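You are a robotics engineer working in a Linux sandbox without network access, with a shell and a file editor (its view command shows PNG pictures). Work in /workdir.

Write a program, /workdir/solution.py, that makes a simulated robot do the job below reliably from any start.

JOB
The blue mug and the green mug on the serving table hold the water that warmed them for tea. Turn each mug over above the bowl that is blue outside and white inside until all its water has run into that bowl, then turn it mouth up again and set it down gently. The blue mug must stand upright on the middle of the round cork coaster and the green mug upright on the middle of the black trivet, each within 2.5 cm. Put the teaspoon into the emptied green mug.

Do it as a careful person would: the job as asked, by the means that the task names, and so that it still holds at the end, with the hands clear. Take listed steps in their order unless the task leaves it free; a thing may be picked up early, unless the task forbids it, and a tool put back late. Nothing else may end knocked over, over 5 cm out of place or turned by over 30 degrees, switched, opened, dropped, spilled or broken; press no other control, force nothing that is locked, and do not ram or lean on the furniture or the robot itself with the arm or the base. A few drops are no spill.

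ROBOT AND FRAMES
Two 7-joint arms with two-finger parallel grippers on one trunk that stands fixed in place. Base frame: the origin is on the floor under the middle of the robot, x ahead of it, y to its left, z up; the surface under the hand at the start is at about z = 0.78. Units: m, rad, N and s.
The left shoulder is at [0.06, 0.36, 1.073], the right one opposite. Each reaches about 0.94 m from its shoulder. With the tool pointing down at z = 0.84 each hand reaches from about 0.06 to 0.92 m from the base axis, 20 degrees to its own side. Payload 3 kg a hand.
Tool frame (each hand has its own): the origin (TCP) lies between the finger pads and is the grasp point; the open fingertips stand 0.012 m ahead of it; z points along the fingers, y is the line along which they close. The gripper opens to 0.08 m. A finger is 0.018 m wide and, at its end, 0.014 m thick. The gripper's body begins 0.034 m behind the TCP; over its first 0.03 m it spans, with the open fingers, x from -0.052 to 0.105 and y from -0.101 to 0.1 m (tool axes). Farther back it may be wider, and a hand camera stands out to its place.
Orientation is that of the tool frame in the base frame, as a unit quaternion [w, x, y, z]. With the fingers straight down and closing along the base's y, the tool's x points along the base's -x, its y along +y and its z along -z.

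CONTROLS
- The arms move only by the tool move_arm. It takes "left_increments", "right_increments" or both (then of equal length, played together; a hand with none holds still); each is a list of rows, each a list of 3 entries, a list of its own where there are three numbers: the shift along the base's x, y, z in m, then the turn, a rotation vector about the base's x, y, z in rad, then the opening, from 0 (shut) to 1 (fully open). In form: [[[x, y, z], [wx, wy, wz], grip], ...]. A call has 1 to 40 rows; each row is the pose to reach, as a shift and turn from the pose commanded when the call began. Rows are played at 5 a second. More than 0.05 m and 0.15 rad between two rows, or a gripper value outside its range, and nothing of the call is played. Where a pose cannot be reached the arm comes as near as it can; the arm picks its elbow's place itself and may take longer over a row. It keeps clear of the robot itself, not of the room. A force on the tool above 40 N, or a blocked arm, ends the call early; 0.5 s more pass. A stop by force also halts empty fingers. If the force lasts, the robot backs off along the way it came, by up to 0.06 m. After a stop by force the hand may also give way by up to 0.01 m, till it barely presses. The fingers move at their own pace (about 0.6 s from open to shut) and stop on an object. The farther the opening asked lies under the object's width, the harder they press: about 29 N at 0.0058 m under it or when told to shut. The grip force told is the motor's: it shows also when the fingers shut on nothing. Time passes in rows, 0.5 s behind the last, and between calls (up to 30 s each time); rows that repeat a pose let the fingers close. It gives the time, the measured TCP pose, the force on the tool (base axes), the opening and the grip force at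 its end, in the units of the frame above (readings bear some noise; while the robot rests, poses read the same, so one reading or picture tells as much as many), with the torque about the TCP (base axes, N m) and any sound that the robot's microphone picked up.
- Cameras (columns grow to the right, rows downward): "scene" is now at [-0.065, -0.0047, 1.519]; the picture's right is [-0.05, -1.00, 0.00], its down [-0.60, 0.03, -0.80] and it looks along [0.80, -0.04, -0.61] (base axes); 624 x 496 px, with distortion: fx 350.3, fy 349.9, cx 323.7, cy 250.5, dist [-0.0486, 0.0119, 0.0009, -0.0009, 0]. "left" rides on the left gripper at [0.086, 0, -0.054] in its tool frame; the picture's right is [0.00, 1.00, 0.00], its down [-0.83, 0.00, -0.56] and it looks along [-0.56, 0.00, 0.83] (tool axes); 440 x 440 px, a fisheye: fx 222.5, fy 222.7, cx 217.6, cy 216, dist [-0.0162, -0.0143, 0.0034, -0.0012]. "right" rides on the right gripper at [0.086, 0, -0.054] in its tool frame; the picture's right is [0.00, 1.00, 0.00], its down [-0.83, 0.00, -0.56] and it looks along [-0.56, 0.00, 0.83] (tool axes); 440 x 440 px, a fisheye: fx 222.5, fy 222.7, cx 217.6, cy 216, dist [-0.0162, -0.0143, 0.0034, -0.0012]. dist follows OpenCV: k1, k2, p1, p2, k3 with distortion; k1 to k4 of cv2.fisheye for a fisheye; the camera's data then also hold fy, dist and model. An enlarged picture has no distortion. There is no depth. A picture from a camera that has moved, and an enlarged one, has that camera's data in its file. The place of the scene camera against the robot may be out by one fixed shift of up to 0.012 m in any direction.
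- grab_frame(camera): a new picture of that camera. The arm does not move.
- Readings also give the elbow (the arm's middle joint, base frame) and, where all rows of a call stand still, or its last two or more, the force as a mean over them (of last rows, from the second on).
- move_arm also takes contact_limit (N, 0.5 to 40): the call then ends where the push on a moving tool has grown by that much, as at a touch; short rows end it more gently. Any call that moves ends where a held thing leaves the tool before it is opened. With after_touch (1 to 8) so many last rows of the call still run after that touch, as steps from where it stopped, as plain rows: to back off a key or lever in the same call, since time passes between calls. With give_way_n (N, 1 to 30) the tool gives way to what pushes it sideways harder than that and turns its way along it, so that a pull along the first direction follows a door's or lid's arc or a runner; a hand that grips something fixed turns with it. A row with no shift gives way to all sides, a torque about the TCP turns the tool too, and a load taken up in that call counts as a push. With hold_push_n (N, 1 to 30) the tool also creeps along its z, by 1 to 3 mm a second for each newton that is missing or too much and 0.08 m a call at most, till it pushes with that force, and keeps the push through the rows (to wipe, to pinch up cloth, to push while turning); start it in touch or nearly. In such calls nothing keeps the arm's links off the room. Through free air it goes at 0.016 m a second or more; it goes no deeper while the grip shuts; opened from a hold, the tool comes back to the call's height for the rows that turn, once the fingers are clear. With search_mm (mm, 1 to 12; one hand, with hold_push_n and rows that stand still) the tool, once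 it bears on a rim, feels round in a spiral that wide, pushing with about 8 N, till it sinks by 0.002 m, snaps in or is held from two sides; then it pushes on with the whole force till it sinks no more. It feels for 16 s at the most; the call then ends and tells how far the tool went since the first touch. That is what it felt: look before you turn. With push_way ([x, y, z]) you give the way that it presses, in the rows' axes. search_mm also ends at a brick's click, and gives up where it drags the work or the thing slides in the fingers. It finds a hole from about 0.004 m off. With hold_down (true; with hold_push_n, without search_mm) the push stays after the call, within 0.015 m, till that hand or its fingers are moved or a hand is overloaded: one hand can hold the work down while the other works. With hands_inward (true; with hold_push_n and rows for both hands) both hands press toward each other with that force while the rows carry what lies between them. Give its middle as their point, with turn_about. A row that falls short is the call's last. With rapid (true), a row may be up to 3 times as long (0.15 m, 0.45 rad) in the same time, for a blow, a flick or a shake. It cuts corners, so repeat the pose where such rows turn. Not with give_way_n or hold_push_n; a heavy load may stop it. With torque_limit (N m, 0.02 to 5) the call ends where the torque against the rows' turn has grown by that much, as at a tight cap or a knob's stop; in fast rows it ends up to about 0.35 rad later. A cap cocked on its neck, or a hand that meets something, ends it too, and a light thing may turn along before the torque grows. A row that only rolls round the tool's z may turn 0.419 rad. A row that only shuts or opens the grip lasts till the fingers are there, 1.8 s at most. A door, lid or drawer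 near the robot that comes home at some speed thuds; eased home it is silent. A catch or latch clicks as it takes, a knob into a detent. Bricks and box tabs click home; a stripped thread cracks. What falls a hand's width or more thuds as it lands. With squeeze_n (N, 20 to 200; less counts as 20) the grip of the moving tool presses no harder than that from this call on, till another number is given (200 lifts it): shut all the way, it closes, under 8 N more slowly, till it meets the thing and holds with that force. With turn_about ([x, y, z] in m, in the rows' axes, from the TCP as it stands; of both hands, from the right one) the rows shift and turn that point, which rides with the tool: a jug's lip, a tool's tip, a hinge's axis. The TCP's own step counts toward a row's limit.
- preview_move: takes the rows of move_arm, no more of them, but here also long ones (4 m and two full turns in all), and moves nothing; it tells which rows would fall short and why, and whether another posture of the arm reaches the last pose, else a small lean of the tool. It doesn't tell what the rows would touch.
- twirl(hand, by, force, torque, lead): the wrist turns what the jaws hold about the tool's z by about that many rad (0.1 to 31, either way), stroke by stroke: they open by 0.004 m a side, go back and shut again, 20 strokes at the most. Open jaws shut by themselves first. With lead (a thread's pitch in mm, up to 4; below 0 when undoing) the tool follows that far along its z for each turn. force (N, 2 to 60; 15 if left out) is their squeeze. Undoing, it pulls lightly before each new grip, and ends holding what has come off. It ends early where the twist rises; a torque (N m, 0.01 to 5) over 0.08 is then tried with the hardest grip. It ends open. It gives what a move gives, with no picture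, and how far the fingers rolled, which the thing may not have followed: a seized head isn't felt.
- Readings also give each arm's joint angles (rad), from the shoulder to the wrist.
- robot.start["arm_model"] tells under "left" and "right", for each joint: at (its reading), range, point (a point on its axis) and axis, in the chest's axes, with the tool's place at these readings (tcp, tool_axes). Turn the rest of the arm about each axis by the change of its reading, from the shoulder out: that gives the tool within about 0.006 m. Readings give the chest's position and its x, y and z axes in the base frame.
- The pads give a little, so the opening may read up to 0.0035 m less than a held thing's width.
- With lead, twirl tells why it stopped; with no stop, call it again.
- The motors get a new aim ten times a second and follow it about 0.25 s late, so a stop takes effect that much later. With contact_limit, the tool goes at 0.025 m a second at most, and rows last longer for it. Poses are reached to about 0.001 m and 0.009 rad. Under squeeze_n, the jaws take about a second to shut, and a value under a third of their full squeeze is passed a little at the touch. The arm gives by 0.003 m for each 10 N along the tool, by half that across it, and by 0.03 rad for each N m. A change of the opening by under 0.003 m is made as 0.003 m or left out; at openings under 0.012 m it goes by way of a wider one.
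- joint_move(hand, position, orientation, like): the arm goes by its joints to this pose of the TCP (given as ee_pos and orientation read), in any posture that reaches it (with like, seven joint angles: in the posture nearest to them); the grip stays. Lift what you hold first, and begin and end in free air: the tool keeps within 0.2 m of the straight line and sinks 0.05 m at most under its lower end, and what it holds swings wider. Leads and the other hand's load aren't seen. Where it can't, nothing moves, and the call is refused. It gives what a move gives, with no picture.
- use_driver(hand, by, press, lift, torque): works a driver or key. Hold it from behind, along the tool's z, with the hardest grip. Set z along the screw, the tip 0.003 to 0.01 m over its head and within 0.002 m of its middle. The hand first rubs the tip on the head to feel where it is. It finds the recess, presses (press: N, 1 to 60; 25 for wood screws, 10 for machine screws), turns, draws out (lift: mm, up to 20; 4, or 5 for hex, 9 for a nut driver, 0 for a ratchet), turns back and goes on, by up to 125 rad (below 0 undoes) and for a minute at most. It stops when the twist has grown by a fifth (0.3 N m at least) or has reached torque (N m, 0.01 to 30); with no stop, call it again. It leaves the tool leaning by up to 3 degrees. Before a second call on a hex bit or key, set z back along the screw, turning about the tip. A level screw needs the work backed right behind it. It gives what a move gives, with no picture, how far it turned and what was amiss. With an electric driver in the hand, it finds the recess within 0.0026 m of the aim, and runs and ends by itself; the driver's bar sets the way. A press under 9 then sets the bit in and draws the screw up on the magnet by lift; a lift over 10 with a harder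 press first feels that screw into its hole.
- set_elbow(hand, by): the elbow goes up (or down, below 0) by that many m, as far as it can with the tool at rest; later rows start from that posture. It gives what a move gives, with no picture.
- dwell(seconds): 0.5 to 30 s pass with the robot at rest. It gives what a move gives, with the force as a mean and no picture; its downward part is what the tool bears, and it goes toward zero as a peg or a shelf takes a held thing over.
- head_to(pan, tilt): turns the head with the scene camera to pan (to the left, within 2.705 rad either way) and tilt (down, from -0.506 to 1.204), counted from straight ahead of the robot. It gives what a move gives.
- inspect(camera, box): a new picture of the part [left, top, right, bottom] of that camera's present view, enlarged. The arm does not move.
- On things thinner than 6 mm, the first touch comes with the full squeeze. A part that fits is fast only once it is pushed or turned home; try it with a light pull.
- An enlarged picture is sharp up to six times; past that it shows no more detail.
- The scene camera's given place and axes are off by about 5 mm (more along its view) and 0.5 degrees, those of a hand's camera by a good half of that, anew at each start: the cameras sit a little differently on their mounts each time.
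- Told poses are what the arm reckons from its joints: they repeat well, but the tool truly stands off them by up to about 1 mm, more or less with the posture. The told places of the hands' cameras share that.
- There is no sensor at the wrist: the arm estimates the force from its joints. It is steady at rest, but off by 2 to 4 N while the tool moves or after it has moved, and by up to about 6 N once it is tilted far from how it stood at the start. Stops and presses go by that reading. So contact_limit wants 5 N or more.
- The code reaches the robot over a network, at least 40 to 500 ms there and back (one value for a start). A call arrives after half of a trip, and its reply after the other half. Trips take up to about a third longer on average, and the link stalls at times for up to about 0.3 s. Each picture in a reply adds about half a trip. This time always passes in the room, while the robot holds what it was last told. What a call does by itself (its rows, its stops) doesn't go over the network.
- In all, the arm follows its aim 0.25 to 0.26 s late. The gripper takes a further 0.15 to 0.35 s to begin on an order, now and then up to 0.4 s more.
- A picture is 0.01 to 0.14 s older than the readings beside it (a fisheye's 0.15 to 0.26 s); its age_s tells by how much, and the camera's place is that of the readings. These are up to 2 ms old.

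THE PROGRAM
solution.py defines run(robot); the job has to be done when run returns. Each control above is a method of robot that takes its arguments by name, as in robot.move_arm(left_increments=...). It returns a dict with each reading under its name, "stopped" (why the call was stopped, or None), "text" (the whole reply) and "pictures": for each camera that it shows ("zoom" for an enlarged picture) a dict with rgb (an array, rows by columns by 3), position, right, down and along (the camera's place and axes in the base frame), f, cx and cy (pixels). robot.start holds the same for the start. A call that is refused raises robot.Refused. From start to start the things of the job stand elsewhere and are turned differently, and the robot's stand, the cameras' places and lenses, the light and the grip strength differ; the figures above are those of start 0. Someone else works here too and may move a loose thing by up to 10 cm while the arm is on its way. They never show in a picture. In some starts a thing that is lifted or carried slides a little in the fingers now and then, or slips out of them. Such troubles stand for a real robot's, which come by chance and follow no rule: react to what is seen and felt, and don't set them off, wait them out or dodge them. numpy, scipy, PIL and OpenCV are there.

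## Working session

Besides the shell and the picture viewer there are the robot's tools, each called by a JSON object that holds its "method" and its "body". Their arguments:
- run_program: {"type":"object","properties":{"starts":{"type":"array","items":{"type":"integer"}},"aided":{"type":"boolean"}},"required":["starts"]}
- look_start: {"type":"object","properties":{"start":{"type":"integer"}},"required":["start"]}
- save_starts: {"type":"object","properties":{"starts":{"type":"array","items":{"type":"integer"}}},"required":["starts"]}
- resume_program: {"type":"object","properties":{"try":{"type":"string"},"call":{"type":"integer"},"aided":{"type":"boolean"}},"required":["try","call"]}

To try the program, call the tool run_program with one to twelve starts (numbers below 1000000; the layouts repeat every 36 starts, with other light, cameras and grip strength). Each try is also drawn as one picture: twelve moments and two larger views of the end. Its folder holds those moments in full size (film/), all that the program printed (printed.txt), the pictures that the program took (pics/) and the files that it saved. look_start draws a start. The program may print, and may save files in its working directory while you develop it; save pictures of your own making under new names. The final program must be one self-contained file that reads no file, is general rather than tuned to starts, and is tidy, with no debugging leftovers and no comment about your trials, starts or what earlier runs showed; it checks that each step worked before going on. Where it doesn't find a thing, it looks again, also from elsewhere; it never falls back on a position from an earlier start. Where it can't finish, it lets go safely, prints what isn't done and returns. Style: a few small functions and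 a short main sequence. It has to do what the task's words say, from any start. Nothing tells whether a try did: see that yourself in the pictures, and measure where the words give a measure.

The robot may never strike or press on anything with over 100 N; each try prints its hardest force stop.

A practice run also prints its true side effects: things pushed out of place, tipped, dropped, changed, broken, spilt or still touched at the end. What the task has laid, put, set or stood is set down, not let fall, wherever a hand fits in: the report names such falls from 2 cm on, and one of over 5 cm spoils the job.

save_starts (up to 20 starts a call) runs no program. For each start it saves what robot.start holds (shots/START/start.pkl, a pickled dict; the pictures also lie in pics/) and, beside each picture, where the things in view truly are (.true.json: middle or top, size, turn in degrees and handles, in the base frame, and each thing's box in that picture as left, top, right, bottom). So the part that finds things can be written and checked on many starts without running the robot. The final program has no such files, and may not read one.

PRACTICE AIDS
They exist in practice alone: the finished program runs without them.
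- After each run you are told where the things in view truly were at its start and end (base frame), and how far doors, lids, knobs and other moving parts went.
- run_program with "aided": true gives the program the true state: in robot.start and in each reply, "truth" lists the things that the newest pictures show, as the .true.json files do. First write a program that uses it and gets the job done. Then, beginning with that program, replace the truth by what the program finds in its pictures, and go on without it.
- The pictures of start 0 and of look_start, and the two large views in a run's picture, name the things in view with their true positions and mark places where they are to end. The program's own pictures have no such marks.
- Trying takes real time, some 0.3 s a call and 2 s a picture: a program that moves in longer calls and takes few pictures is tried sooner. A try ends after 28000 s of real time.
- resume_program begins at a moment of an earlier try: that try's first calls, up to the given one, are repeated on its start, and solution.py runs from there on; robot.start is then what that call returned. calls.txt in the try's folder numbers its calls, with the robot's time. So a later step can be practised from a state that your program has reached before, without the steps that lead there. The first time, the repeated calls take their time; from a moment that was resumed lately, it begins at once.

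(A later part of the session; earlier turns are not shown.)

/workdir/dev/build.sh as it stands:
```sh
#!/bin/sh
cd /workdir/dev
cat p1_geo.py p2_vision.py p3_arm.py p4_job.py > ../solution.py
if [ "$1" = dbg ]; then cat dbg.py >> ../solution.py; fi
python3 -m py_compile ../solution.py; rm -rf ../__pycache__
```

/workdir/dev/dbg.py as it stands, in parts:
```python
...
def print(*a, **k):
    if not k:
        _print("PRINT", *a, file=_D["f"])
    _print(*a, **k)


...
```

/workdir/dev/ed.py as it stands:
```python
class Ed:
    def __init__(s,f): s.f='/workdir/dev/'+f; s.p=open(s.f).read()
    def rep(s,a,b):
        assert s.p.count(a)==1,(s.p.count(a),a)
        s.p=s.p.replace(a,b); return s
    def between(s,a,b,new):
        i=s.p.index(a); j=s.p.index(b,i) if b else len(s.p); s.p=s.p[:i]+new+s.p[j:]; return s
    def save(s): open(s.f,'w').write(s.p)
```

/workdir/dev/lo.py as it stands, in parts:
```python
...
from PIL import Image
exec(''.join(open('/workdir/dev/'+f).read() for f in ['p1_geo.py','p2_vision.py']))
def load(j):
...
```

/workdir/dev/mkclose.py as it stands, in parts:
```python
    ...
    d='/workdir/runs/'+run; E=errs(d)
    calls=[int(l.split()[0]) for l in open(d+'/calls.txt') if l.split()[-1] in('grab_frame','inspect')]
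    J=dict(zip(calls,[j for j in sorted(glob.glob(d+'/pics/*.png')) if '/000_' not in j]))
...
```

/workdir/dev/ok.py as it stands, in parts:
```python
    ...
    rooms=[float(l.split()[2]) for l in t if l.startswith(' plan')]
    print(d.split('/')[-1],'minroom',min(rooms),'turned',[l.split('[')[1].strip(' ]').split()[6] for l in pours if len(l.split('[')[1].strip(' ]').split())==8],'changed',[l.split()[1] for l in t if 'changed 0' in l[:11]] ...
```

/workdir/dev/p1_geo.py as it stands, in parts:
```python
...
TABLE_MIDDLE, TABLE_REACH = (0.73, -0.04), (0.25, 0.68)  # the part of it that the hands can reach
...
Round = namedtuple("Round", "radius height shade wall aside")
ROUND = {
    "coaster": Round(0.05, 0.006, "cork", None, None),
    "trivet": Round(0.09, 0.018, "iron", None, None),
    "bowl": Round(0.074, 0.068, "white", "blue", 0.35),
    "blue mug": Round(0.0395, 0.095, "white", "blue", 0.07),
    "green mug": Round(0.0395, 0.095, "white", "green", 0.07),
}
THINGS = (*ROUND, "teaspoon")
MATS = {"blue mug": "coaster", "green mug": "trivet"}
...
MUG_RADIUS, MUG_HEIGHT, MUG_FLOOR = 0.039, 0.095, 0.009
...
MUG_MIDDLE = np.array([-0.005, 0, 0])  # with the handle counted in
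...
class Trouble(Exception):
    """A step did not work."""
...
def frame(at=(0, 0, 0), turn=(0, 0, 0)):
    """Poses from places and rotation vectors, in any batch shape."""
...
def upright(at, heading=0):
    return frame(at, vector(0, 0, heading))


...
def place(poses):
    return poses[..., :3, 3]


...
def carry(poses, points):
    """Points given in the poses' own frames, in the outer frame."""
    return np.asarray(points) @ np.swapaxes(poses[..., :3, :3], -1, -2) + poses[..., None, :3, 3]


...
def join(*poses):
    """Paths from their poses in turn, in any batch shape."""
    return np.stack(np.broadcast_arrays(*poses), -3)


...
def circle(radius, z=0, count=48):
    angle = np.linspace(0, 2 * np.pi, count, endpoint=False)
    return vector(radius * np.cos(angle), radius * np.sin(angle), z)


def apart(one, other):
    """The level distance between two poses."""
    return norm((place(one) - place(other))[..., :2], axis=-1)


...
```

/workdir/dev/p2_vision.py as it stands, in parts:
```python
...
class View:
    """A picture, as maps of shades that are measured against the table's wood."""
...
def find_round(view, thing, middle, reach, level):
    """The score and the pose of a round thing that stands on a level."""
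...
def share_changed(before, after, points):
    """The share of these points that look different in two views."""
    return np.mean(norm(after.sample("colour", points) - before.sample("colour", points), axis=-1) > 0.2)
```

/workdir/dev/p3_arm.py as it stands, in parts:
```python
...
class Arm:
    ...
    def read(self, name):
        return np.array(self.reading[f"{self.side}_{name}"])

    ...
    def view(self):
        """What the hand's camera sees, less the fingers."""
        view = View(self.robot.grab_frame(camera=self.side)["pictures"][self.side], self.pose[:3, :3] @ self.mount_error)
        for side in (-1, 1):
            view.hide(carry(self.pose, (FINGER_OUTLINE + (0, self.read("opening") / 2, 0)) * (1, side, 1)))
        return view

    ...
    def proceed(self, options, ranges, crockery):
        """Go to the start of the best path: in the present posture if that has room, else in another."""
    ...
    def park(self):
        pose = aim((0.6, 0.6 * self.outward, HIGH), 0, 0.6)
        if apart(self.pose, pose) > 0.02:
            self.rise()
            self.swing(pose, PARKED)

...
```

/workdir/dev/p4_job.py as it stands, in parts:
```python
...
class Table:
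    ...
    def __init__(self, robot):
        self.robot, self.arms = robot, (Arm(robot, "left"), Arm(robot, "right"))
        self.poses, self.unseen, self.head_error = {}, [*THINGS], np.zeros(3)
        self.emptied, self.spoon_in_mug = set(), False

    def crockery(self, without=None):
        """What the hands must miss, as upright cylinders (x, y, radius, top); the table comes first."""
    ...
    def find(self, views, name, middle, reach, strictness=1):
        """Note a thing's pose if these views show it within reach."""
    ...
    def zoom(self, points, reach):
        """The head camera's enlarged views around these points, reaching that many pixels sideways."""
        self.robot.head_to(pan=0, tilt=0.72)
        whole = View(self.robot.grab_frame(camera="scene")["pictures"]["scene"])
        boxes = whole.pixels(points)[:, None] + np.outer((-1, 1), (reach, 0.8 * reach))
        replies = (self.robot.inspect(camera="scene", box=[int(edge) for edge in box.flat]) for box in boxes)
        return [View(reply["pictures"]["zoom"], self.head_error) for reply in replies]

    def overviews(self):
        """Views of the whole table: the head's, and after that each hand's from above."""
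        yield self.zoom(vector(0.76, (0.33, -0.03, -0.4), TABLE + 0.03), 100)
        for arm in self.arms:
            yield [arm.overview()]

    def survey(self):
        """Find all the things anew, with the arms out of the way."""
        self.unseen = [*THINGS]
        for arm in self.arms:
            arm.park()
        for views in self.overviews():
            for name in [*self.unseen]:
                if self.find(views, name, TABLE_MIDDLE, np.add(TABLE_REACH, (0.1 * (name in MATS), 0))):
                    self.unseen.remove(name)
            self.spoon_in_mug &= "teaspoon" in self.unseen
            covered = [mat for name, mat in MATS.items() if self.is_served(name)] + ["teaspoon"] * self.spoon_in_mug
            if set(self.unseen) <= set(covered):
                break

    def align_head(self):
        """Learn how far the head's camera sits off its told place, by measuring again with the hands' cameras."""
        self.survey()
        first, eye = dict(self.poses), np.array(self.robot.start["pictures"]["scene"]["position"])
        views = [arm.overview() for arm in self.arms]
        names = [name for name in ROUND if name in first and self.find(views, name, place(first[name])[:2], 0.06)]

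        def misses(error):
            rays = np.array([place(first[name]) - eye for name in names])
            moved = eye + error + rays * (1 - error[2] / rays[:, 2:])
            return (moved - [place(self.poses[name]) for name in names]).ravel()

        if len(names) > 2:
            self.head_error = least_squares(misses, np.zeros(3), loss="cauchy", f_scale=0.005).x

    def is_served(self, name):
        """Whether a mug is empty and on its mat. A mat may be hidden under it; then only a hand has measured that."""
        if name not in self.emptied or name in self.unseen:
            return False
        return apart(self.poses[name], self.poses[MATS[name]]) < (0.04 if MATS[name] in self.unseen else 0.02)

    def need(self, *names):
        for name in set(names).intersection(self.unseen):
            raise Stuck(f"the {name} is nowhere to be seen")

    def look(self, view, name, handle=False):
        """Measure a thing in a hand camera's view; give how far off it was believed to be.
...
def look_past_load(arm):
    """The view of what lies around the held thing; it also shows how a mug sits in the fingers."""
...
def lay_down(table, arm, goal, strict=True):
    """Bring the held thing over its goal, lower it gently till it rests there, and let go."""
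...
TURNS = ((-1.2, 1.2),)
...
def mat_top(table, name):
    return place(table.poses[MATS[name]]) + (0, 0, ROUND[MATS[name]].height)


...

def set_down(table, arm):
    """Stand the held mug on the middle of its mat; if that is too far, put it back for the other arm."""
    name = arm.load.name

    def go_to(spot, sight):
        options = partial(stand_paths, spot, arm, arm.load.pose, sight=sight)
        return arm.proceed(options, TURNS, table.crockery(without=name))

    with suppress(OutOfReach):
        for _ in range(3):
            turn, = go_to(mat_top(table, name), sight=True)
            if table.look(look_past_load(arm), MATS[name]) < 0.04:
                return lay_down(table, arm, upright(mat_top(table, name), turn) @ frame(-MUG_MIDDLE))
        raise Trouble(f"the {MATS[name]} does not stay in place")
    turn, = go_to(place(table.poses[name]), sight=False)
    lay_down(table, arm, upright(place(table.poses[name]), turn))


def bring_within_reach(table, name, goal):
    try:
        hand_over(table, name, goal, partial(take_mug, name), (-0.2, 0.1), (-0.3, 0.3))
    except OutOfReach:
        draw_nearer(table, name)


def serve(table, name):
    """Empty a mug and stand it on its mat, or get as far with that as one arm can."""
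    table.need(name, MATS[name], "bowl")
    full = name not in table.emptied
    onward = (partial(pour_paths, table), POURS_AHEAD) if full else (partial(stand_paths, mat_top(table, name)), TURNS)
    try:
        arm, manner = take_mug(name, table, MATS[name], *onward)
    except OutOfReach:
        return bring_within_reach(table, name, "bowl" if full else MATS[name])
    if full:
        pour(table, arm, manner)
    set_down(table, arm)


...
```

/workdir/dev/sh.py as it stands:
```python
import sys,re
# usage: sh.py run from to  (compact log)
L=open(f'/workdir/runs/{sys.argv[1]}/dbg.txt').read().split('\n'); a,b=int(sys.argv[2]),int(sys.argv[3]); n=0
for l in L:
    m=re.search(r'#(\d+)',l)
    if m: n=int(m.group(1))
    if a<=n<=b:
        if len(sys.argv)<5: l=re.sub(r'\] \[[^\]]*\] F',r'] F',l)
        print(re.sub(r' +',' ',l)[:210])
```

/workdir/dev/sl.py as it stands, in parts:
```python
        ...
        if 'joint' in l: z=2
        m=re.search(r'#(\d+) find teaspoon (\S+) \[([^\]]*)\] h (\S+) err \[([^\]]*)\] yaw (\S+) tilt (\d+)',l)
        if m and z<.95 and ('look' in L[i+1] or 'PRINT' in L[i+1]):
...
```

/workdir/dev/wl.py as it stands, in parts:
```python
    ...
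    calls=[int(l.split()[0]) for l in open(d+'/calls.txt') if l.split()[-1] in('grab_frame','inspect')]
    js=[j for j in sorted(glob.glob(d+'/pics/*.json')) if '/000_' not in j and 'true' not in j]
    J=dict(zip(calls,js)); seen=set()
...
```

{"method": "run_program", "body": {"starts": [134,142,143,122,115,113], "aided": true}}

```text
start 134: the program ran to its end; ended at 450 s after 179 calls; force stops 0; side effects: none; picture: runs/049_start134/film.png
truly, at the start (base frame, m): mug middle [0.877, 0.305, 0.827], turned 180.0 degrees; slop bowl middle [0.955, 0.091, 0.814], turned 131.0 degrees; coaster top [0.701, 0.282, 0.786], turned -161.0 degrees; mug middle [0.777, 0.053, 0.827], turned 180.0 degrees; trivet top [0.773, -0.29, 0.798], turned -105.0 degrees; teaspoon middle [0.682, 0.039, 0.787], turned 96.0 degrees; coaster middle [0.701, 0.282, 0.783], turned -161.0 degrees
truly, at the end (base frame, m): mug middle [0.687, 0.284, 0.833], turned 180.0 degrees; slop bowl middle [0.955, 0.091, 0.814], turned 131.0 degrees; coaster top [0.701, 0.282, 0.786], turned -161.0 degrees; mug middle [0.757, -0.288, 0.845], turned -180.0 degrees; trivet top [0.773, -0.29, 0.798], turned -105.0 degrees; teaspoon middle [0.788, -0.312, 0.872], turned 121.0 degrees; coaster middle [0.701, 0.282, 0.783], turned -161.0 degrees
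truly, parts that move: kettle switch turns from 0 (shut) to 14 (open) degrees: 0 at the start, 0 to 0 on the way, 0 at the end; left serving table drawer slides from 0 (shut) to 340 (open) mm: 0 at the start, 0 to 0 on the way, 0 at the end; kettle lid turns from 0 (shut) to 82 (open) degrees: -0 at the start, -0 to -0 on the way, -0 at the end; middle serving table drawer slides from 0 (shut) to 340 (open) mm: 0 at the start, 0 to 0 on the way, 0 at the end
Trying to put the teaspoon into the green mug: the teaspoon has slipped out of the fingers.
Done.

start 142: the program ran to its end; ended at 475 s after 160 calls; force stops 0; side effects: none; picture: runs/049_start142/film.png
truly, at the start (base frame, m): mug middle [0.869, 0.502, 0.827], turned 180.0 degrees; slop bowl middle [0.887, 0.142, 0.814], turned 160.0 degrees; coaster top [0.663, 0.262, 0.786], turned -87.0 degrees; mug middle [0.675, -0.099, 0.827], turned 180.0 degrees; trivet top [0.712, -0.297, 0.798], turned -51.0 degrees; teaspoon middle [0.667, 0.124, 0.787], turned 100.0 degrees; trivet middle [0.712, -0.297, 0.789], turned -51.0 degrees
truly, at the end (base frame, m): mug middle [0.647, 0.265, 0.833], turned 179.0 degrees; slop bowl middle [0.887, 0.142, 0.814], turned 160.0 degrees; coaster top [0.663, 0.262, 0.786], turned -87.0 degrees; mug middle [0.697, -0.296, 0.845], turned -179.0 degrees; trivet top [0.712, -0.297, 0.798], turned -51.0 degrees; teaspoon middle [0.709, -0.28, 0.866], turned -67.0 degrees; trivet middle [0.712, -0.297, 0.789], turned -51.0 degrees; sponge middle [0.925, -0.6, 0.796]
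truly, parts that move: kettle switch turns from 0 (shut) to 14 (open) degrees: 0 at the start, 0 to 0 on the way, 0 at the end; kettle lid turns from 0 (shut) to 82 (open) degrees: -0 at the start, -0 to -0 on the way, -0 at the end; left serving table drawer slides from 0 (shut) to 340 (open) mm: 0 at the start, 0 to 0 on the way, 0 at the end; middle serving table drawer slides from 0 (shut) to 340 (open) mm: 0 at the start, 0 to 0 on the way, 0 at the end
Done.

start 143: the program ran to its end; ended at 323 s after 140 calls; force stops 0; side effects: none; picture: runs/049_start143/film.png
truly, at the start (base frame, m): mug middle [0.839, 0.357, 0.827], turned 180.0 degrees; slop bowl middle [0.83, 0.136, 0.814], turned -66.0 degrees; coaster top [0.676, 0.383, 0.786], turned 1.0 degrees; mug middle [0.604, -0.199, 0.827], turned 180.0 degrees; trivet top [0.66, -0.494, 0.798], turned 157.0 degrees; teaspoon middle [0.683, -0.04, 0.787], turned -98.0 degrees; trivet middle [0.66, -0.494, 0.789], turned 157.0 degrees; tea bag middle [0.834, -0.284, 0.784]; tea bag middle [0.833, -0.222, 0.784]; tumbler middle [0.91, -0.255, 0.826], turned -90.0 degrees
truly, at the end (base frame, m): mug middle [0.661, 0.382, 0.833], turned -180.0 degrees; slop bowl middle [0.83, 0.136, 0.814], turned -66.0 degrees; coaster top [0.676, 0.383, 0.786], turned 1.0 degrees; mug middle [0.641, -0.493, 0.845], turned -178.0 degrees; trivet top [0.66, -0.494, 0.798], turned 157.0 degrees; teaspoon middle [0.669, -0.477, 0.867], turned -125.0 degrees; trivet middle [0.66, -0.494, 0.789], turned 157.0 degrees; coaster middle [0.676, 0.383, 0.783], turned 1.0 degrees; sponge middle [0.875, -0.7, 0.796]
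truly, parts that move: kettle lid turns from 0 (shut) to 82 (open) degrees: -0 at the start, -0 to -0 on the way, -0 at the end; kettle switch turns from 0 (shut) to 14 (open) degrees: 0 at the start, 0 to 0 on the way, 0 at the end; left serving table drawer slides from 0 (shut) to 340 (open) mm: 0 at the start, 0 to 0 on the way, 0 at the end; middle serving table drawer slides from 0 (shut) to 340 (open) mm: 0 at the start, 0 to 0 on the way, 0 at the end; dial turns from 0 (shut) to 355 (open) degrees: 0 at the start, 0 to 0 on the way, 0 at the end
Done.

start 122: the program ran to its end; ended at 555 s after 235 calls; force stops 0; side effects: none; picture: runs/049_start122/film.png
truly, at the start (base frame, m): mug middle [0.784, 0.3, 0.827], turned 180.0 degrees; slop bowl middle [0.88, 0.125, 0.814], turned 97.0 degrees; coaster top [0.71, 0.455, 0.786], turned -84.0 degrees; mug middle [0.646, -0.197, 0.827], turned 180.0 degrees; trivet top [0.616, -0.372, 0.798], turned 91.0 degrees; teaspoon middle [0.711, -0.076, 0.787], turned 62.0 degrees; trivet middle [0.616, -0.372, 0.789], turned 91.0 degrees; coaster middle [0.71, 0.455, 0.783], turned -84.0 degrees
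truly, at the end (base frame, m): mug middle [0.705, 0.457, 0.833], turned 171.0 degrees; slop bowl middle [0.88, 0.125, 0.814], turned 97.0 degrees; coaster top [0.716, 0.454, 0.786], turned -84.0 degrees; mug middle [0.599, -0.371, 0.845], turned -180.0 degrees; trivet top [0.616, -0.372, 0.798], turned 91.0 degrees; teaspoon middle [0.608, -0.356, 0.866], turned -56.0 degrees; coaster middle [0.716, 0.454, 0.783], turned -84.0 degrees; trivet middle [0.616, -0.372, 0.789], turned 91.0 degrees; sponge middle [0.875, -0.6, 0.796]
truly, parts that move: kettle switch turns from 0 (shut) to 14 (open) degrees: 0 at the start, 0 to 0 on the way, 0 at the end; kettle lid turns from 0 (shut) to 82 (open) degrees: -0 at the start, -0 to -0 on the way, -0 at the end; left serving table drawer slides from 0 (shut) to 340 (open) mm: 0 at the start, 0 to 0 on the way, 0 at the end; middle serving table drawer slides from 0 (shut) to 340 (open) mm: 0 at the start, 0 to 0 on the way, 0 at the end
Trying to empty the blue mug and stand it on the coaster: the left hand met something on its way.
Trying to empty the blue mug and stand it on the coaster: the coaster is nowhere to be seen.
Trying to empty the blue mug and stand it on the coaster: the coaster is nowhere to be seen.
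Trying to empty the blue mug and stand it on the coaster: the coaster is nowhere to be seen.
Not done: empty the blue mug and stand it on the coaster.

start 115: the program ran to its end; ended at 414 s after 160 calls; force stops 0; side effects: none; picture: runs/049_start115/film.png
truly, at the start (base frame, m): mug middle [0.814, 0.342, 0.827], turned 180.0 degrees; slop bowl middle [0.87, -0.065, 0.814], turned -4.0 degrees; coaster top [0.614, 0.24, 0.786], turned 23.0 degrees; mug middle [0.706, -0.112, 0.827], turned 180.0 degrees; trivet top [0.653, -0.329, 0.798], turned 71.0 degrees; teaspoon middle [0.645, 0.032, 0.787], turned 87.0 degrees; trivet middle [0.653, -0.329, 0.789], turned 71.0 degrees
truly, at the end (base frame, m): mug middle [0.601, 0.236, 0.833], turned -165.0 degrees; slop bowl middle [0.87, -0.065, 0.814], turned -4.0 degrees; coaster top [0.614, 0.24, 0.786], turned 23.0 degrees; mug middle [0.639, -0.328, 0.845], turned 179.0 degrees; trivet top [0.653, -0.329, 0.798], turned 71.0 degrees; teaspoon middle [0.654, -0.347, 0.867], turned 82.0 degrees; trivet middle [0.653, -0.329, 0.789], turned 71.0 degrees; sponge middle [0.875, -0.65, 0.796]
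truly, parts that move: kettle switch turns from 0 (shut) to 14 (open) degrees: 0 at the start, 0 to 0 on the way, 0 at the end; kettle lid turns from 0 (shut) to 82 (open) degrees: -0 at the start, -0 to -0 on the way, -0 at the end; left serving table drawer slides from 0 (shut) to 340 (open) mm: 0 at the start, 0 to 0 on the way, 0 at the end; middle serving table drawer slides from 0 (shut) to 340 (open) mm: 0 at the start, 0 to 0 on the way, 0 at the end
Trying to empty the green mug and stand it on the trivet: the green mug has slipped out of the fingers.
Done.

start 113: the program ran to its end; ended at 384 s after 155 calls; force stops 0; side effects: none; picture: runs/049_start113/film.png
truly, at the start (base frame, m): mug middle [0.955, 0.405, 0.827], turned 180.0 degrees; slop bowl middle [0.694, 0.195, 0.814], turned -113.0 degrees; coaster top [0.719, 0.41, 0.786], turned -166.0 degrees; mug middle [0.629, -0.132, 0.827], turned 180.0 degrees; trivet top [0.646, -0.401, 0.798], turned 39.0 degrees; teaspoon middle [0.712, 0.035, 0.787], turned 0.0 degrees; trivet middle [0.646, -0.401, 0.789], turned 39.0 degrees; coaster middle [0.719, 0.41, 0.783], turned -166.0 degrees
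truly, at the end (base frame, m): mug middle [0.706, 0.404, 0.833], turned -158.0 degrees; slop bowl middle [0.694, 0.195, 0.814], turned -113.0 degrees; coaster top [0.72, 0.41, 0.786], turned -166.0 degrees; mug middle [0.631, -0.4, 0.845], turned -179.0 degrees; trivet top [0.646, -0.401, 0.798], turned 39.0 degrees; teaspoon middle [0.636, -0.388, 0.867], turned -37.0 degrees; trivet middle [0.646, -0.401, 0.789], turned 39.0 degrees; coaster middle [0.72, 0.41, 0.783], turned -166.0 degrees; sponge middle [0.875, -0.65, 0.796]
truly, parts that move: kettle lid turns from 0 (shut) to 82 (open) degrees: -0 at the start, -0 to -0 on the way, -0 at the end; kettle switch turns from 0 (shut) to 14 (open) degrees: 0 at the start, 0 to 0 on the way, 0 at the end; left serving table drawer slides from 0 (shut) to 340 (open) mm: 0 at the start, 0 to 0 on the way, 0 at the end; middle serving table drawer slides from 0 (shut) to 340 (open) mm: 0 at the start, 0 to 0 on the way, 0 at the end
Done.
```

```bash
cd /workdir; python3 dev/sh.py 049_start122 18 125 | grep -v "find \(trivet\|bowl\|teaspoon\|green\)\|joint" | cut -c1-170
```

```text
 #18 find coaster 0.85 [0.713 0.455 0.78 ] h 0 err [ 3.2 -0.2 -3. ] yaw -84.0 tilt 0 z [0.78, 0.786]
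 #18 find coaster 0.34 [ 0.591 -0.257 0.78 ] h 0 err [-118.6 -711.9 -3. ] yaw -84.0 tilt 0 z [0.78, 0.786]
 #18 find coaster 0.36 [ 0.593 -0.259 0.78 ] h 0 err [-117.5 -713.9 -3. ] yaw -84.0 tilt 0 z [0.78, 0.786]
 #18 find blue mug 0.96 [0.805 0.299 0.78 ] h 0 err [ 2.1 -0.8 -47. ] yaw 180.0 tilt 0 z [0.78, 0.875]
 #18 find blue mug 0.53 [0.805 0.299 0.78 ] h 0 err [ 2.1 -0.9 -47. ] yaw 180.0 tilt 0 z [0.78, 0.875]
SURVEY unseen [] ['blue mug 181', 'green mug 180']
 plan room 0.29 cost -0.34 [-0.393 0.997 0.023 0.591 0.018 3.292 2.813 0.585 2.597 0.021]
 #20 56s move_ l 7 [0.758 0.298 0.947] F [-0.3 1. -0.5] op 0.0801 0.0 
 #21 58s move_ l 4 [0.758 0.298 0.947] F [-0.4 0.7 -0.5] op 0.0801 0.0 
 #22 find blue mug 0.81 [0.803 0.299 0.78 ] h 0 err [ 0.2 -1.2 -47. ] yaw 180.0 tilt 0 z [0.78, 0.875]
 look blue mug off 2.0 heading 1.3
 #23 62s move_ l 17 [0.756 0.296 0.896] F [ 0.7 1.4 -0.2] op 0.0801 0.1 
 #24 find blue mug 0.84 [0.803 0.299 0.78 ] h 0 err [ -0.4 -1.4 -47. ] yaw 180.0 tilt 0 z [0.78, 0.875]
 look blue mug off 0.6 heading 1.3
 #25 66s move_ l 14 [0.755 0.297 0.856] F [-1.5 0.6 -0.6] op 0.0801 0.2 
 #26 find blue mug 0.88 [0.802 0.298 0.78 ] h 0 err [ -1.1 -2. -47. ] yaw 180.0 tilt 0 z [0.78, 0.875]
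 look blue mug off 1.0 heading 1.3
 #27 69s move_ l 15 [0.8 0.298 0.857] F [-2.3 2.2 -0.9] op 0.0801 0.1 
 #29 71s move_ l 3 [0.803 0.297 0.856] F [-3. 3.8 -1.2] op 0.0801 0.0 
 #30 72s move_ l 4 [0.803 0.297 0.856] F [-2.7 2.7 -1.3] op 0.0789 43.1 
 #31 75s move_ l 12 [0.803 0.297 0.966] F [-2.2 0.1 -6.5] op 0.0789 42.9 
 #32 held blue mug tcp [-2.238 1.064 76.608] dip 54.2 tilt 3 h 1 err [-3.8 -1.2 -0.6] yaw 173.0 tilt 0 z [0.89, 0.985]
 #33 78s move_ l 8 [0.737 0.209 0.962] F [-0.9 -0.7 -2.8] op 0.0789 43.0 
 #34 held blue mug tcp [-2.085 1.036 76.97 ] dip 53.7 tilt 0 h 16 err [-4. -3. -0.2] yaw -172.0 tilt 3 z [0.882, 0.984]
 look bowl off 1.5 heading 0.0
 plan room 0.35 cost -0.37 [-0.359 0.971 -0.403 3.5 2.75 0.125 2.57 0.01 ]
 #36 87s move_ l 7 [0.734 0.2 0.962] F [ 0.2 0. -5.8] op 0.0789 43.0 
 #37 held blue mug tcp [-1.98 0.948 76.174] dip 54.2 tilt 1 h 38 err [-2.3 -3. 1.2] yaw -150.0 tilt 4 z [0.881, 0.984]
 look bowl off 1.3 heading 0.0
 #38 94s move_ l 31 [0.882 0.17 0.961] F [-2.9 -0.1 -4.6] op 0.0789 43.6 
 #39 100s move_ l 30 [0.858 0.119 1.017] F [-4.7 -2.6 -4.6] op 0.0789 43.2 
 #41 110s move_ l 32 [0.736 0.199 0.961] F [ 0.1 0.3 -4.8] op 0.0789 43.0 
 #42 held blue mug tcp [-3.564 1.012 75.484] dip 58.8 tilt 4 h 38 err [ 0.8 -0.9 2.1] yaw -150.0 tilt 3 z [0.881, 0.982]
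 plan room 0.35 cost 0.04 [0.894 0. ]
 #46 117s move_ l 8 [0.649 0.277 0.971] F [ 0.8 1.4 -4.1] op 0.0789 42.6 
 #47 held blue mug tcp [-3.769 0.49 76.114] dip 58.8 tilt 0 h 0 err [ 0.4 -1.3 0.1] yaw 172.0 tilt 1 z [0.893, 0.991]
 #47 find coaster 0.84 [0.71 0.455 0.78 ] h 0 err [-0.3 -0.2 -3. ] yaw -84.0 tilt 0 z [0.78, 0.786]
 look coaster off 3.5 heading 0.0
 #48 120s move_ l 12 [0.711 0.456 0.97 ] F [ 0.5 -0.7 -3.5] op 0.0789 42.7 
 #49 held blue mug tcp [-3.859 0.891 75.657] dip 58.8 tilt 0 h 0 err [-0. -0.8 -0.4] yaw 172.0 tilt 1 z [0.893, 0.991]
 #50 124s move_ l 10 [0.712 0.455 0.902] F [-1.2 0.5 -2.2] op 0.0789 42.6 
 #51 held blue mug tcp [-3.583 0.924 76.028] dip 58.8 tilt 0 h -0 err [ 0.4 -1.3 -0.2] yaw 172.0 tilt 1 z [0.825, 0.923]
 #52 126s move_ l 6 [0.711 0.456 0.874] F [ 0.6 1.3 -2.4] op 0.0789 43.0 
 #53 128s move_ l 15 [0.711 0.457 0.863] F [-0.9 0.9 -2.2] op 0.0789 43.2 STOP stopped in row 9 (left hand): the force on the tool changed by as much as was asked; the co
 #54 130s move_ l 4 [0.711 0.457 0.863] F [-0.8 0.9 0.1] op 0.0801 0.2 
 #55 132s move_ l 8 [0.679 0.456 0.913] F [-0.9 0.5 0.2] op 0.0801 0.0 
 #56 134s move_ l 8 [0.679 0.455 1.081] F [-1.9 1. -2.7] op 0.0801 0.1 
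 #62 find coaster 0.35 [0.714 0.455 0.78 ] h 0 err [ 4.2 -0.3 -3. ] yaw -84.0 tilt 0 z [0.78, 0.786]
 #62 find coaster 0.35 [ 0.592 -0.26 0.78 ] h 0 err [-117.6 -714.5 -3. ] yaw -84.0 tilt 0 z [0.78, 0.786]
 #62 find coaster 0.35 [ 0.593 -0.259 0.78 ] h 0 err [-117. -713.9 -3. ] yaw -84.0 tilt 0 z [0.78, 0.786]
 #62 find blue mug 0.90 [0.717 0.456 0.786] h 0 err [ 3.8 -0.2 -47. ] yaw 173.0 tilt 0 z [0.786, 0.881]
SURVEY unseen ['coaster'] ['blue mug 7', 'green mug 180']
 plan room 0.32 cost -0.24 [-0.732 0.832 -0.216 0.649 -0.112 2.723 2.777 0.986 2.577 0.015]
 #64 173s move_ l 7 [ 0.619 -0.187 0.952] F [-1.7 1.3 1.5] op 0.0801 0.1 
 #65 175s move_ l 4 [ 0.619 -0.187 0.952] F [-1.5 1.4 1.3] op 0.0801 0.2 
 look green mug off 1.5 heading 0.2
 #67 179s move_ l 16 [ 0.619 -0.188 0.901] F [-2. 0.5 -1.1] op 0.0801 0.1 
 look green mug off 0.2 heading 0.2
 #69 182s move_ l 13 [ 0.619 -0.189 0.862] F [-1. 0.9 -2. ] op 0.0801 0.1 
 look green mug off 0.6 heading 0.2
 #71 186s move_ l 15 [ 0.662 -0.198 0.862] F [-1.7 -0.1 0.1] op 0.0801 0.1 
 #73 187s move_ l 3 [ 0.664 -0.199 0.862] F [-0.7 0.8 0.6] op 0.0801 0.1 
 #74 189s move_ l 4 [ 0.664 -0.2 0.862] F [-1.3 0.6 0.1] op 0.0792 42.8 
 #75 192s move_ l 12 [ 0.663 -0.199 0.972] F [-1.6 -0.6 -6. ] op 0.0792 43.4 
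 #76 held green mug tcp [-1.631 2.048 82.083] dip 45.4 tilt 2 h 0 err [-3.1 -1.3 -0.1] yaw 176.0 tilt 0 z [0.889, 0.985]
 #77 197s move_ l 22 [0.74 0.208 0.967] F [-3.1 0.3 -3.7] op 0.0792 42.7 
 #78 held green mug tcp [-1.794 1.818 81.218] dip 45.9 tilt 0 h 34 err [-1.7 -2.2 1.2] yaw -150.0 tilt 2 z [0.883, 0.982]
 look bowl off 2.5 heading 0.0
 plan room 0.35 cost -0.35 [-0.843 0.854 -0.382 3.005 2.802 0.224 2.55 0.018]
 #82 207s move_ l 5 [0.732 0.204 0.966] F [-1.2 1.1 -3.8] op 0.0792 42.7 
 #83 held green mug tcp [-1.086 1.591 81.443] dip 45.9 tilt 0 h 45 err [-1.7 -2.8 1. ] yaw -139.0 tilt 2 z [0.882, 0.98]
 look bowl off 0.6 heading 0.0
 #84 214s move_ l 29 [0.875 0.165 0.96 ] F [-1.5 0.3 -4.7] op 0.0777 42.8 
 #85 220s move_ l 28 [0.847 0.123 0.992] F [-3.5 -0.5 -4.5] op 0.0777 43.6 
 #87 229s move_ l 30 [0.732 0.205 0.967] F [-1.6 0.6 -4.4] op 0.0777 43.6 
 #88 held green mug tcp [-6.054 2.694 82.041] dip 47.7 tilt 2 h 45 err [-0.8 -1.4 1.4] yaw -146.0 tilt 2 z [0.881, 0.981]
 plan room 0.35 cost 0.05 [1.055 0.001]
 #93 246s move_ l 16 [ 0.659 -0.198 0.977] F [-1.8 -1.1 -5.6] op 0.0777 42.8 
 #94 247s move_ l 3 [ 0.659 -0.197 0.977] F [-2.3 -1.2 -5.2] op 0.0777 42.2 
 #95 held green mug tcp [-6.306 2.441 82.699] dip 48.2 tilt 1 h -0 err [-0.8 -0.4 0.3] yaw 169.0 tilt 1 z [0.893, 0.99]
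 #96 251s move_ l 11 [ 0.659 -0.197 0.902] F [-1.5 1.1 -1.8] op 0.0777 42.5 
 #97 held green mug tcp [-5.861 2.955 82.792] dip 48.2 tilt 0 h -0 err [-1.5 -1.3 -0. ] yaw 169.0 tilt 1 z [0.818, 0.915]
 #98 253s move_ l 6 [ 0.659 -0.198 0.875] F [-1.4 -0.6 -3.1] op 0.0777 42.6 
 #99 256s move_ l 15 [ 0.659 -0.198 0.864] F [-2.5 -0.6 -3.7] op 0.0777 42.3 STOP stopped in row 9 (left hand): the force on the tool changed by as much as was asked; the
 #100 257s move_ l 4 [ 0.659 -0.198 0.864] F [-2.7 -1.9 -0.2] op 0.0801 0.0 
 #101 259s move_ l 8 [ 0.62 -0.188 0.908] F [-1.6 0.4 -1.5] op 0.0801 0.0 
 #102 262s move_ l 8 [ 0.619 -0.188 1.081] F [-2.1 -1.4 -2.5] op 0.0801 0.0 
 #108 find coaster 0.35 [0.714 0.455 0.78 ] h 0 err [ 4.2 -0.3 -3. ] yaw -84.0 tilt 0 z [0.78, 0.786]
 #108 find coaster 0.42 [ 0.591 -0.277 0.78 ] h 0 err [-119.3 -731.7 -3. ] yaw -84.0 tilt 0 z [0.78, 0.786]
 #108 find coaster 0.45 [ 0.591 -0.276 0.78 ] h 0 err [-118.7 -730.8 -3. ] yaw -84.0 tilt 0 z [0.78, 0.786]
 #108 find blue mug 0.91 [0.724 0.461 0.78 ] h 0 err [ 11.2 4.3 -53. ] yaw 173.0 tilt 0 z [0.786, 0.881]
SURVEY unseen [] ['blue mug 749', 'green mug 176']
 plan room 0.16 cost 0.18 [ 0.048 1.005 -0.014 -0.86 ]
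 #110 291s move_ l 7 [0.678 0.461 0.946] F [-0.4 0.2 1.5] op 0.0801 0.1 
 #111 292s move_ l 4 [0.678 0.461 0.946] F [-0.4 0.1 1.6] op 0.0801 0.1 
 #112 find blue mug 0.84 [0.712 0.455 0.78 ] h 0 err [ -1.2 -1.9 -53. ] yaw 173.0 tilt 0 z [0.786, 0.881]
 look blue mug off 13.8 heading -6.9
 #113 296s move_ l 17 [0.665 0.462 0.895] F [-1.5 0.7 0.2] op 0.0801 0.0 
 #114 find blue mug 0.85 [0.713 0.456 0.78 ] h 0 err [ -0.3 -1.2 -53. ] yaw 173.0 tilt 0 z [0.786, 0.881]
 look blue mug off 1.1 heading -6.9
 #115 300s move_ l 13 [0.665 0.462 0.856] F [-2.2 -0.1 -1.6] op 0.0801 0.0 
 #116 find blue mug 0.66 [0.715 0.455 0.78 ] h 0 err [ 1.6 -1.9 -53. ] yaw 173.0 tilt 0 z [0.786, 0.881]
 look blue mug off 2.1 heading -6.9
 #117 304s move_ l 16 [0.708 0.455 0.856] F [-1. 1. 0.2] op 0.0801 0.1 STOP stopped in row 15 (left hand): the force on the tool changed by as much as was asked; the comm
PRINT Trying to empty the blue mug and stand it on the coaster: the left hand met something on its way.
 #118 305s move_ l 4 [0.708 0.455 0.856] F [-0.9 0.8 0.4] op 0.0801 0.0 
 #119 307s move_ l 8 [0.676 0.459 0.907] F [-0.3 -0.2 -2.3] op 0.0801 0.0 
 #120 309s move_ l 8 [0.675 0.46 1.08 ] F [-1. 0.4 -2.7] op 0.0801 0.1 
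```

```bash
cd /workdir/dev; cat > sm.py <<'EOF'
import pickle,sys,json,glob,re
from PIL import Image
exec(''.join(open('/workdir/dev/'+f).read() for f in ['p1_geo.py','p2_vision.py']))
def load(j):
    d=json.load(open(j)); d['rgb']=np.array(Image.open(j[:-5]+'.png').convert('RGB')); return d
np.set_printoptions(precision=3,suppress=True,linewidth=220)
for f in sorted(glob.glob('/workdir/runs/04[24589]*/dbg.txt')):
    d=f[:-8]; t=open(f).read()
    calls=[(int(l.split()[0]),l.split()[-1]) for l in open(d+'/calls.txt') if l.split()[-1] in('grab_frame','inspect')]
    js=[j for j in sorted(glob.glob(d+'/pics/*.json')) if '/000_' not in j and 'true' not in j]
    single=[js[i] for i in range(1,len(calls)-1) if calls[i][1]=='inspect' and calls[i-1][1]!='inspect' and calls[i+1][1]!='inspect']
    if 'changed 0' not in t: continue
    vs=[View(load(j)) for j in single]
    xy=np.array(re.findall(r'find green mug 0.9\d \[([^\]]*)\]',t)[-1].split(),float)
    sc,p=find_round(vs[-2],ROUND['green mug'],xy[:2],.04,.798)
    pts=carry(p,np.concatenate([circle(r,MUG_HEIGHT,96) for r in np.linspace(.004,.034,24)]))
    fs=max(map(float,re.findall(r'find teaspoon (\S+)',t[t.rindex('changed 0'):])))
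    print(d[14:],f'{sc:.2f} in {share_changed(vs[-2],vs[-1],pts):.3f}','neg',[round(float(share_changed(a,b,pts)),3) for a,b in zip(vs[:-2],vs[1:-1])],'false spoon',fs)
EOF
python3 sm.py
```

```text
042_start11 0.88 in 0.001 neg [] false spoon 0.53
042_start13 0.93 in 0.170 neg [] false spoon 0.44
042_start2 0.97 in 0.001 neg [] false spoon 0.49
042_start23 0.94 in 0.028 neg [0.0] false spoon 0.59
042_start24 0.89 in 0.002 neg [0.0] false spoon 0.49
042_start29 0.95 in 0.010 neg [] false spoon 0.5
042_start41 0.94 in 0.003 neg [0.0, 0.0, 0.0] false spoon 0.58
042_start5 0.94 in 0.002 neg [0.0, 0.0, 0.0, 0.0] false spoon 0.57
044_start0 0.98 in 0.003 neg [] false spoon 0.61
044_start1 0.92 in 0.042 neg [0.0] false spoon 0.58
044_start41 0.95 in 0.034 neg [] false spoon 0.58
044_start5 0.92 in 0.028 neg [] false spoon 0.56
045_start111 0.89 in 0.028 neg [] false spoon 0.55
045_start114 0.88 in 0.066 neg [0.0, 0.0, 0.0, 0.0] false spoon 0.44
045_start115 0.97 in 0.002 neg [0.0, 0.0, 0.0, 0.0, 0.0, 0.0, 0.0, 0.0] false spoon 0.56
045_start116 0.96 in 0.079 neg [] false spoon 0.51
045_start117 0.96 in 0.003 neg [] false spoon 0.46
045_start118 0.94 in 0.007 neg [0.0, 0.0] false spoon 0.45
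045_start120 0.96 in 0.204 neg [] false spoon 0.47
045_start123 0.98 in 0.010 neg [0.0, 0.0] false spoon 0.43
045_start124 0.97 in 0.145 neg [0.0] false spoon 0.52
045_start125 0.96 in 0.003 neg [0.0] false spoon 0.45
045_start126 0.77 in 0.003 neg [] false spoon 0.53
048_start127 0.95 in 0.098 neg [] false spoon 0.46
048_start128 0.98 in 0.124 neg [] false spoon 0.51
048_start129 0.96 in 0.002 neg [0.0] false spoon 0.44
048_start130 0.92 in 0.020 neg [] false spoon 0.54
048_start133 0.98 in 0.020 neg [] false spoon 0.56
048_start134 0.89 in 0.137 neg [] false spoon 0.43
048_start135 0.97 in 0.100 neg [] false spoon 0.42
048_start136 0.98 in 0.045 neg [] false spoon 0.53
048_start138 0.96 in 0.228 neg [] false spoon 0.53
048_start139 0.96 in 0.000 neg [] false spoon 0.47
048_start140 0.84 in 0.057 neg [0.0] false spoon 0.43
048_start141 0.96 in 0.000 neg [0.0] false spoon 0.47
049_start113 0.97 in 0.046 neg [] false spoon 0.52
049_start115 0.96 in 0.052 neg [] false spoon 0.55
049_start122 0.90 in 0.021 neg [] false spoon 0.57
049_start134 0.88 in 0.132 neg [0.0] false spoon 0.45
049_start142 0.95 in 0.000 neg [] false spoon 0.42
049_start143 0.96 in 0.023 neg [] false spoon 0.59
```

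```bash
cd /workdir/dev; cat > /tmp/e.py <<'EOF'
from ed import Ed
e = Ed('p1_geo.py')
e.between('ROUND = {', 'THINGS =', '''ROUND = {
    "blue mug": Round(0.0395, 0.095, "white", "blue", 0.07),
    "green mug": Round(0.0395, 0.095, "white", "green", 0.07),
    "bowl": Round(0.074, 0.068, "white", "blue", 0.35),
    "coaster": Round(0.05, 0.006, "cork", None, None),
    "trivet": Round(0.09, 0.018, "iron", None, None),
}
''')
e.save()
e = Ed('p4_job.py')
e.rep('self.emptied, self.spoon_in_mug = set(), False', 'self.emptied, self.centred, self.spoon_in_mug = set(), set(), False')
e.between('    def survey(self):', '    def align_head', '''    def is_covered(self, name):
        """Whether a thing is a mat with its mug showing over its last place, so that it cannot be measured."""
        return any(mat == name in self.poses and mug not in self.unseen and apart(self.poses[mug], self.poses[mat]) < 0.035
                   for mug, mat in MATS.items())

    def survey(self):
        """Find all the things anew, with the arms out of the way. A spoon that lies in sight is not in the mug."""
        self.unseen = [*THINGS]
        for arm in self.arms:
            arm.park()
        for views in self.overviews():
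            for name in [*self.unseen]:
                reach = np.add(TABLE_REACH, (0.1 * (name in MATS), 0))  # a mug may be drawn in from farther off
                if self.is_covered(name) or self.find(views, name, TABLE_MIDDLE, reach, 1 + 0.1 * self.spoon_in_mug):
                    self.unseen.remove(name)
            self.spoon_in_mug &= "teaspoon" in self.unseen
            if self.unseen == ["teaspoon"] * self.spoon_in_mug:
                break

''')
e.between('    def is_served(', '    def need(', '''    def is_served(self, name):
        return name in self.emptied and name in self.centred and self.is_covered(MATS[name])

''')
e.between('def set_down(', 'def bring_within_reach', '''def set_down(table, arm):
    """Stand the held mug on the middle of its mat; if that is too far, put it back for the other arm."""
    name = arm.load.name

    def go_to(spot, sight):
        options = partial(stand_paths, spot, arm, arm.load.pose, sight=sight)
        return arm.proceed(options, TURNS, table.crockery(without=name))

    try:
        for _ in range(3):
            turn, = go_to(mat_top(table, name), sight=True)
            if table.look(look_past_load(arm), MATS[name]) < 0.04:
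                break
        else:
            raise Trouble(f"the {MATS[name]} does not stay in place")
    except OutOfReach:
        turn, = go_to(place(table.poses[name]), sight=False)
        return lay_down(table, arm, upright(place(table.poses[name]), turn))
    lay_down(table, arm, upright(mat_top(table, name), turn) @ frame(-MUG_MIDDLE))
    if table.look(arm.view(), name) > 0.012:
        raise Trouble(f"the {name} does not stand on the middle of the {MATS[name]}")
    table.centred.add(name)


''')
e.rep('''    full = name not in table.emptied
''', '''    table.centred.discard(name)
    full = name not in table.emptied
''')
e.save()
EOF
PYTHONPATH=. python3 /tmp/e.py; sh build.sh dbg
```

```text
(no output)
```

{"method": "run_program", "body": {"starts": [122,144,148,155], "aided": true}}

```text
start 122: the program ran to its end; ended at 450 s after 189 calls; force stops 0; side effects: none; picture: runs/050_start122/film.png
truly, at the start (base frame, m): mug middle [0.784, 0.3, 0.827], turned 180.0 degrees; slop bowl middle [0.88, 0.125, 0.814], turned 97.0 degrees; coaster top [0.71, 0.455, 0.786], turned -84.0 degrees; mug middle [0.646, -0.197, 0.827], turned 180.0 degrees; trivet top [0.616, -0.372, 0.798], turned 91.0 degrees; teaspoon middle [0.711, -0.076, 0.787], turned 62.0 degrees; trivet middle [0.616, -0.372, 0.789], turned 91.0 degrees; coaster middle [0.71, 0.455, 0.783], turned -84.0 degrees
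truly, at the end (base frame, m): mug middle [0.695, 0.455, 0.833], turned 179.0 degrees; slop bowl middle [0.88, 0.125, 0.814], turned 97.0 degrees; coaster top [0.71, 0.455, 0.786], turned -84.0 degrees; mug middle [0.599, -0.369, 0.845], turned -179.0 degrees; trivet top [0.616, -0.372, 0.798], turned 91.0 degrees; teaspoon middle [0.626, -0.341, 0.873], turned -93.0 degrees; coaster middle [0.71, 0.455, 0.783], turned -84.0 degrees; trivet middle [0.616, -0.372, 0.789], turned 91.0 degrees; sponge middle [0.875, -0.6, 0.796]
truly, parts that move: kettle switch turns from 0 (shut) to 14 (open) degrees: 0 at the start, 0 to 0 on the way, 0 at the end; kettle lid turns from 0 (shut) to 82 (open) degrees: -0 at the start, -0 to -0 on the way, -0 at the end; left serving table drawer slides from 0 (shut) to 340 (open) mm: 0 at the start, 0 to 0 on the way, 0 at the end; middle serving table drawer slides from 0 (shut) to 340 (open) mm: 0 at the start, 0 to 0 on the way, 0 at the end
Trying to put the teaspoon into the green mug: the teaspoon has slipped out of the fingers.
Done.

start 144: the program ran to its end; ended at 309 s after 134 calls; force stops 0; side effects: none; picture: runs/050_start144/film.png
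truly, at the start (base frame, m): mug middle [0.823, 0.312, 0.827], turned 180.0 degrees; slop bowl middle [0.804, -0.01, 0.814], turned 93.0 degrees; coaster top [0.62, 0.394, 0.786], turned 99.0 degrees; mug middle [0.705, -0.154, 0.827], turned 180.0 degrees; trivet top [0.641, -0.318, 0.798], turned 79.0 degrees; teaspoon middle [0.599, 0.06, 0.787], turned -52.0 degrees; coaster middle [0.62, 0.394, 0.783], turned 99.0 degrees; trivet middle [0.641, -0.318, 0.789], turned 79.0 degrees
truly, at the end (base frame, m): mug middle [0.604, 0.396, 0.833], turned -180.0 degrees; slop bowl middle [0.804, -0.01, 0.814], turned 93.0 degrees; coaster top [0.62, 0.394, 0.786], turned 99.0 degrees; mug middle [0.626, -0.312, 0.845], turned 158.0 degrees; teaspoon middle [0.634, -0.302, 0.867], turned -63.0 degrees; coaster middle [0.62, 0.394, 0.783], turned 99.0 degrees; sponge middle [0.875, -0.65, 0.796]; trivet middle [0.641, -0.318, 0.789], turned 79.0 degrees
truly, parts that move: kettle switch turns from 0 (shut) to 14 (open) degrees: 0 at the start, 0 to 0 on the way, 0 at the end; kettle lid turns from 0 (shut) to 82 (open) degrees: -0 at the start, -0 to -0 on the way, -0 at the end; left serving table drawer slides from 0 (shut) to 340 (open) mm: 0 at the start, 0 to 0 on the way, 0 at the end; middle serving table drawer slides from 0 (shut) to 340 (open) mm: 0 at the start, 0 to 0 on the way, 0 at the end
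Done.

start 148: the program ran to its end; ended at 504 s after 207 calls; force stops 0; side effects: none; picture: runs/050_start148/film.png
truly, at the start (base frame, m): mug middle [0.908, 0.154, 0.827], turned 180.0 degrees; slop bowl middle [0.916, -0.07, 0.814], turned 90.0 degrees; coaster top [0.807, 0.284, 0.786], turned -138.0 degrees; mug middle [0.715, -0.183, 0.827], turned 180.0 degrees; trivet top [0.71, -0.55, 0.798], turned -26.0 degrees; teaspoon middle [0.749, -0.093, 0.787], turned -4.0 degrees; coaster middle [0.807, 0.284, 0.783], turned -138.0 degrees
truly, at the end (base frame, m): mug middle [0.793, 0.286, 0.833], turned -179.0 degrees; slop bowl middle [0.916, -0.07, 0.814], turned 90.0 degrees; coaster top [0.807, 0.284, 0.786], turned -138.0 degrees; mug middle [0.696, -0.548, 0.845], turned -180.0 degrees; trivet top [0.71, -0.55, 0.798], turned -26.0 degrees; teaspoon middle [0.72, -0.531, 0.867], turned -107.0 degrees; trivet middle [0.71, -0.55, 0.789], turned -26.0 degrees; sponge middle [0.925, -0.7, 0.796]
truly, parts that move: left serving table drawer slides from 0 (shut) to 340 (open) mm: 0 at the start, 0 to 0 on the way, 0 at the end; kettle switch turns from 0 (shut) to 14 (open) degrees: 0 at the start, 0 to 0 on the way, 0 at the end; kettle lid turns from 0 (shut) to 82 (open) degrees: -0 at the start, -0 to -0 on the way, -0 at the end; middle serving table drawer slides from 0 (shut) to 340 (open) mm: 0 at the start, 0 to 0 on the way, 0 at the end
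Trying to put the teaspoon into the green mug: the teaspoon is not where it was.
Done.

start 155: the program ran to its end; ended at 505 s after 183 calls; force stops 0; side effects: none; picture: runs/050_start155/film.png
truly, at the start (base frame, m): mug middle [0.921, 0.131, 0.827], turned 180.0 degrees; slop bowl middle [0.75, 0.205, 0.814], turned -23.0 degrees; coaster top [0.736, 0.4, 0.786], turned -88.0 degrees; mug middle [0.681, -0.176, 0.827], turned 180.0 degrees; trivet top [0.643, -0.429, 0.798], turned 175.0 degrees; teaspoon middle [0.758, 0.036, 0.787], turned 4.0 degrees
truly, at the end (base frame, m): mug middle [0.723, 0.399, 0.833], turned -167.0 degrees; slop bowl middle [0.75, 0.205, 0.814], turned -23.0 degrees; coaster top [0.736, 0.4, 0.786], turned -88.0 degrees; mug middle [0.629, -0.431, 0.845], turned 180.0 degrees; trivet top [0.643, -0.429, 0.798], turned 175.0 degrees; teaspoon middle [0.636, -0.416, 0.867], turned -62.0 degrees; trivet middle [0.643, -0.429, 0.789], turned 175.0 degrees; coaster middle [0.736, 0.4, 0.783], turned -88.0 degrees; sponge middle [0.875, -0.65, 0.796]
truly, parts that move: left serving table drawer slides from 0 (shut) to 340 (open) mm: 0 at the start, 0 to 0 on the way, 0 at the end; kettle switch turns from 0 (shut) to 14 (open) degrees: 0 at the start, 0 to 0 on the way, 0 at the end; kettle lid turns from 0 (shut) to 82 (open) degrees: -0 at the start, -0 to -0 on the way, -0 at the end; middle serving table drawer slides from 0 (shut) to 340 (open) mm: 0 at the start, 0 to 0 on the way, 0 at the end
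Trying to empty the green mug and stand it on the trivet: the green mug has slipped out of the fingers.
Done.
```

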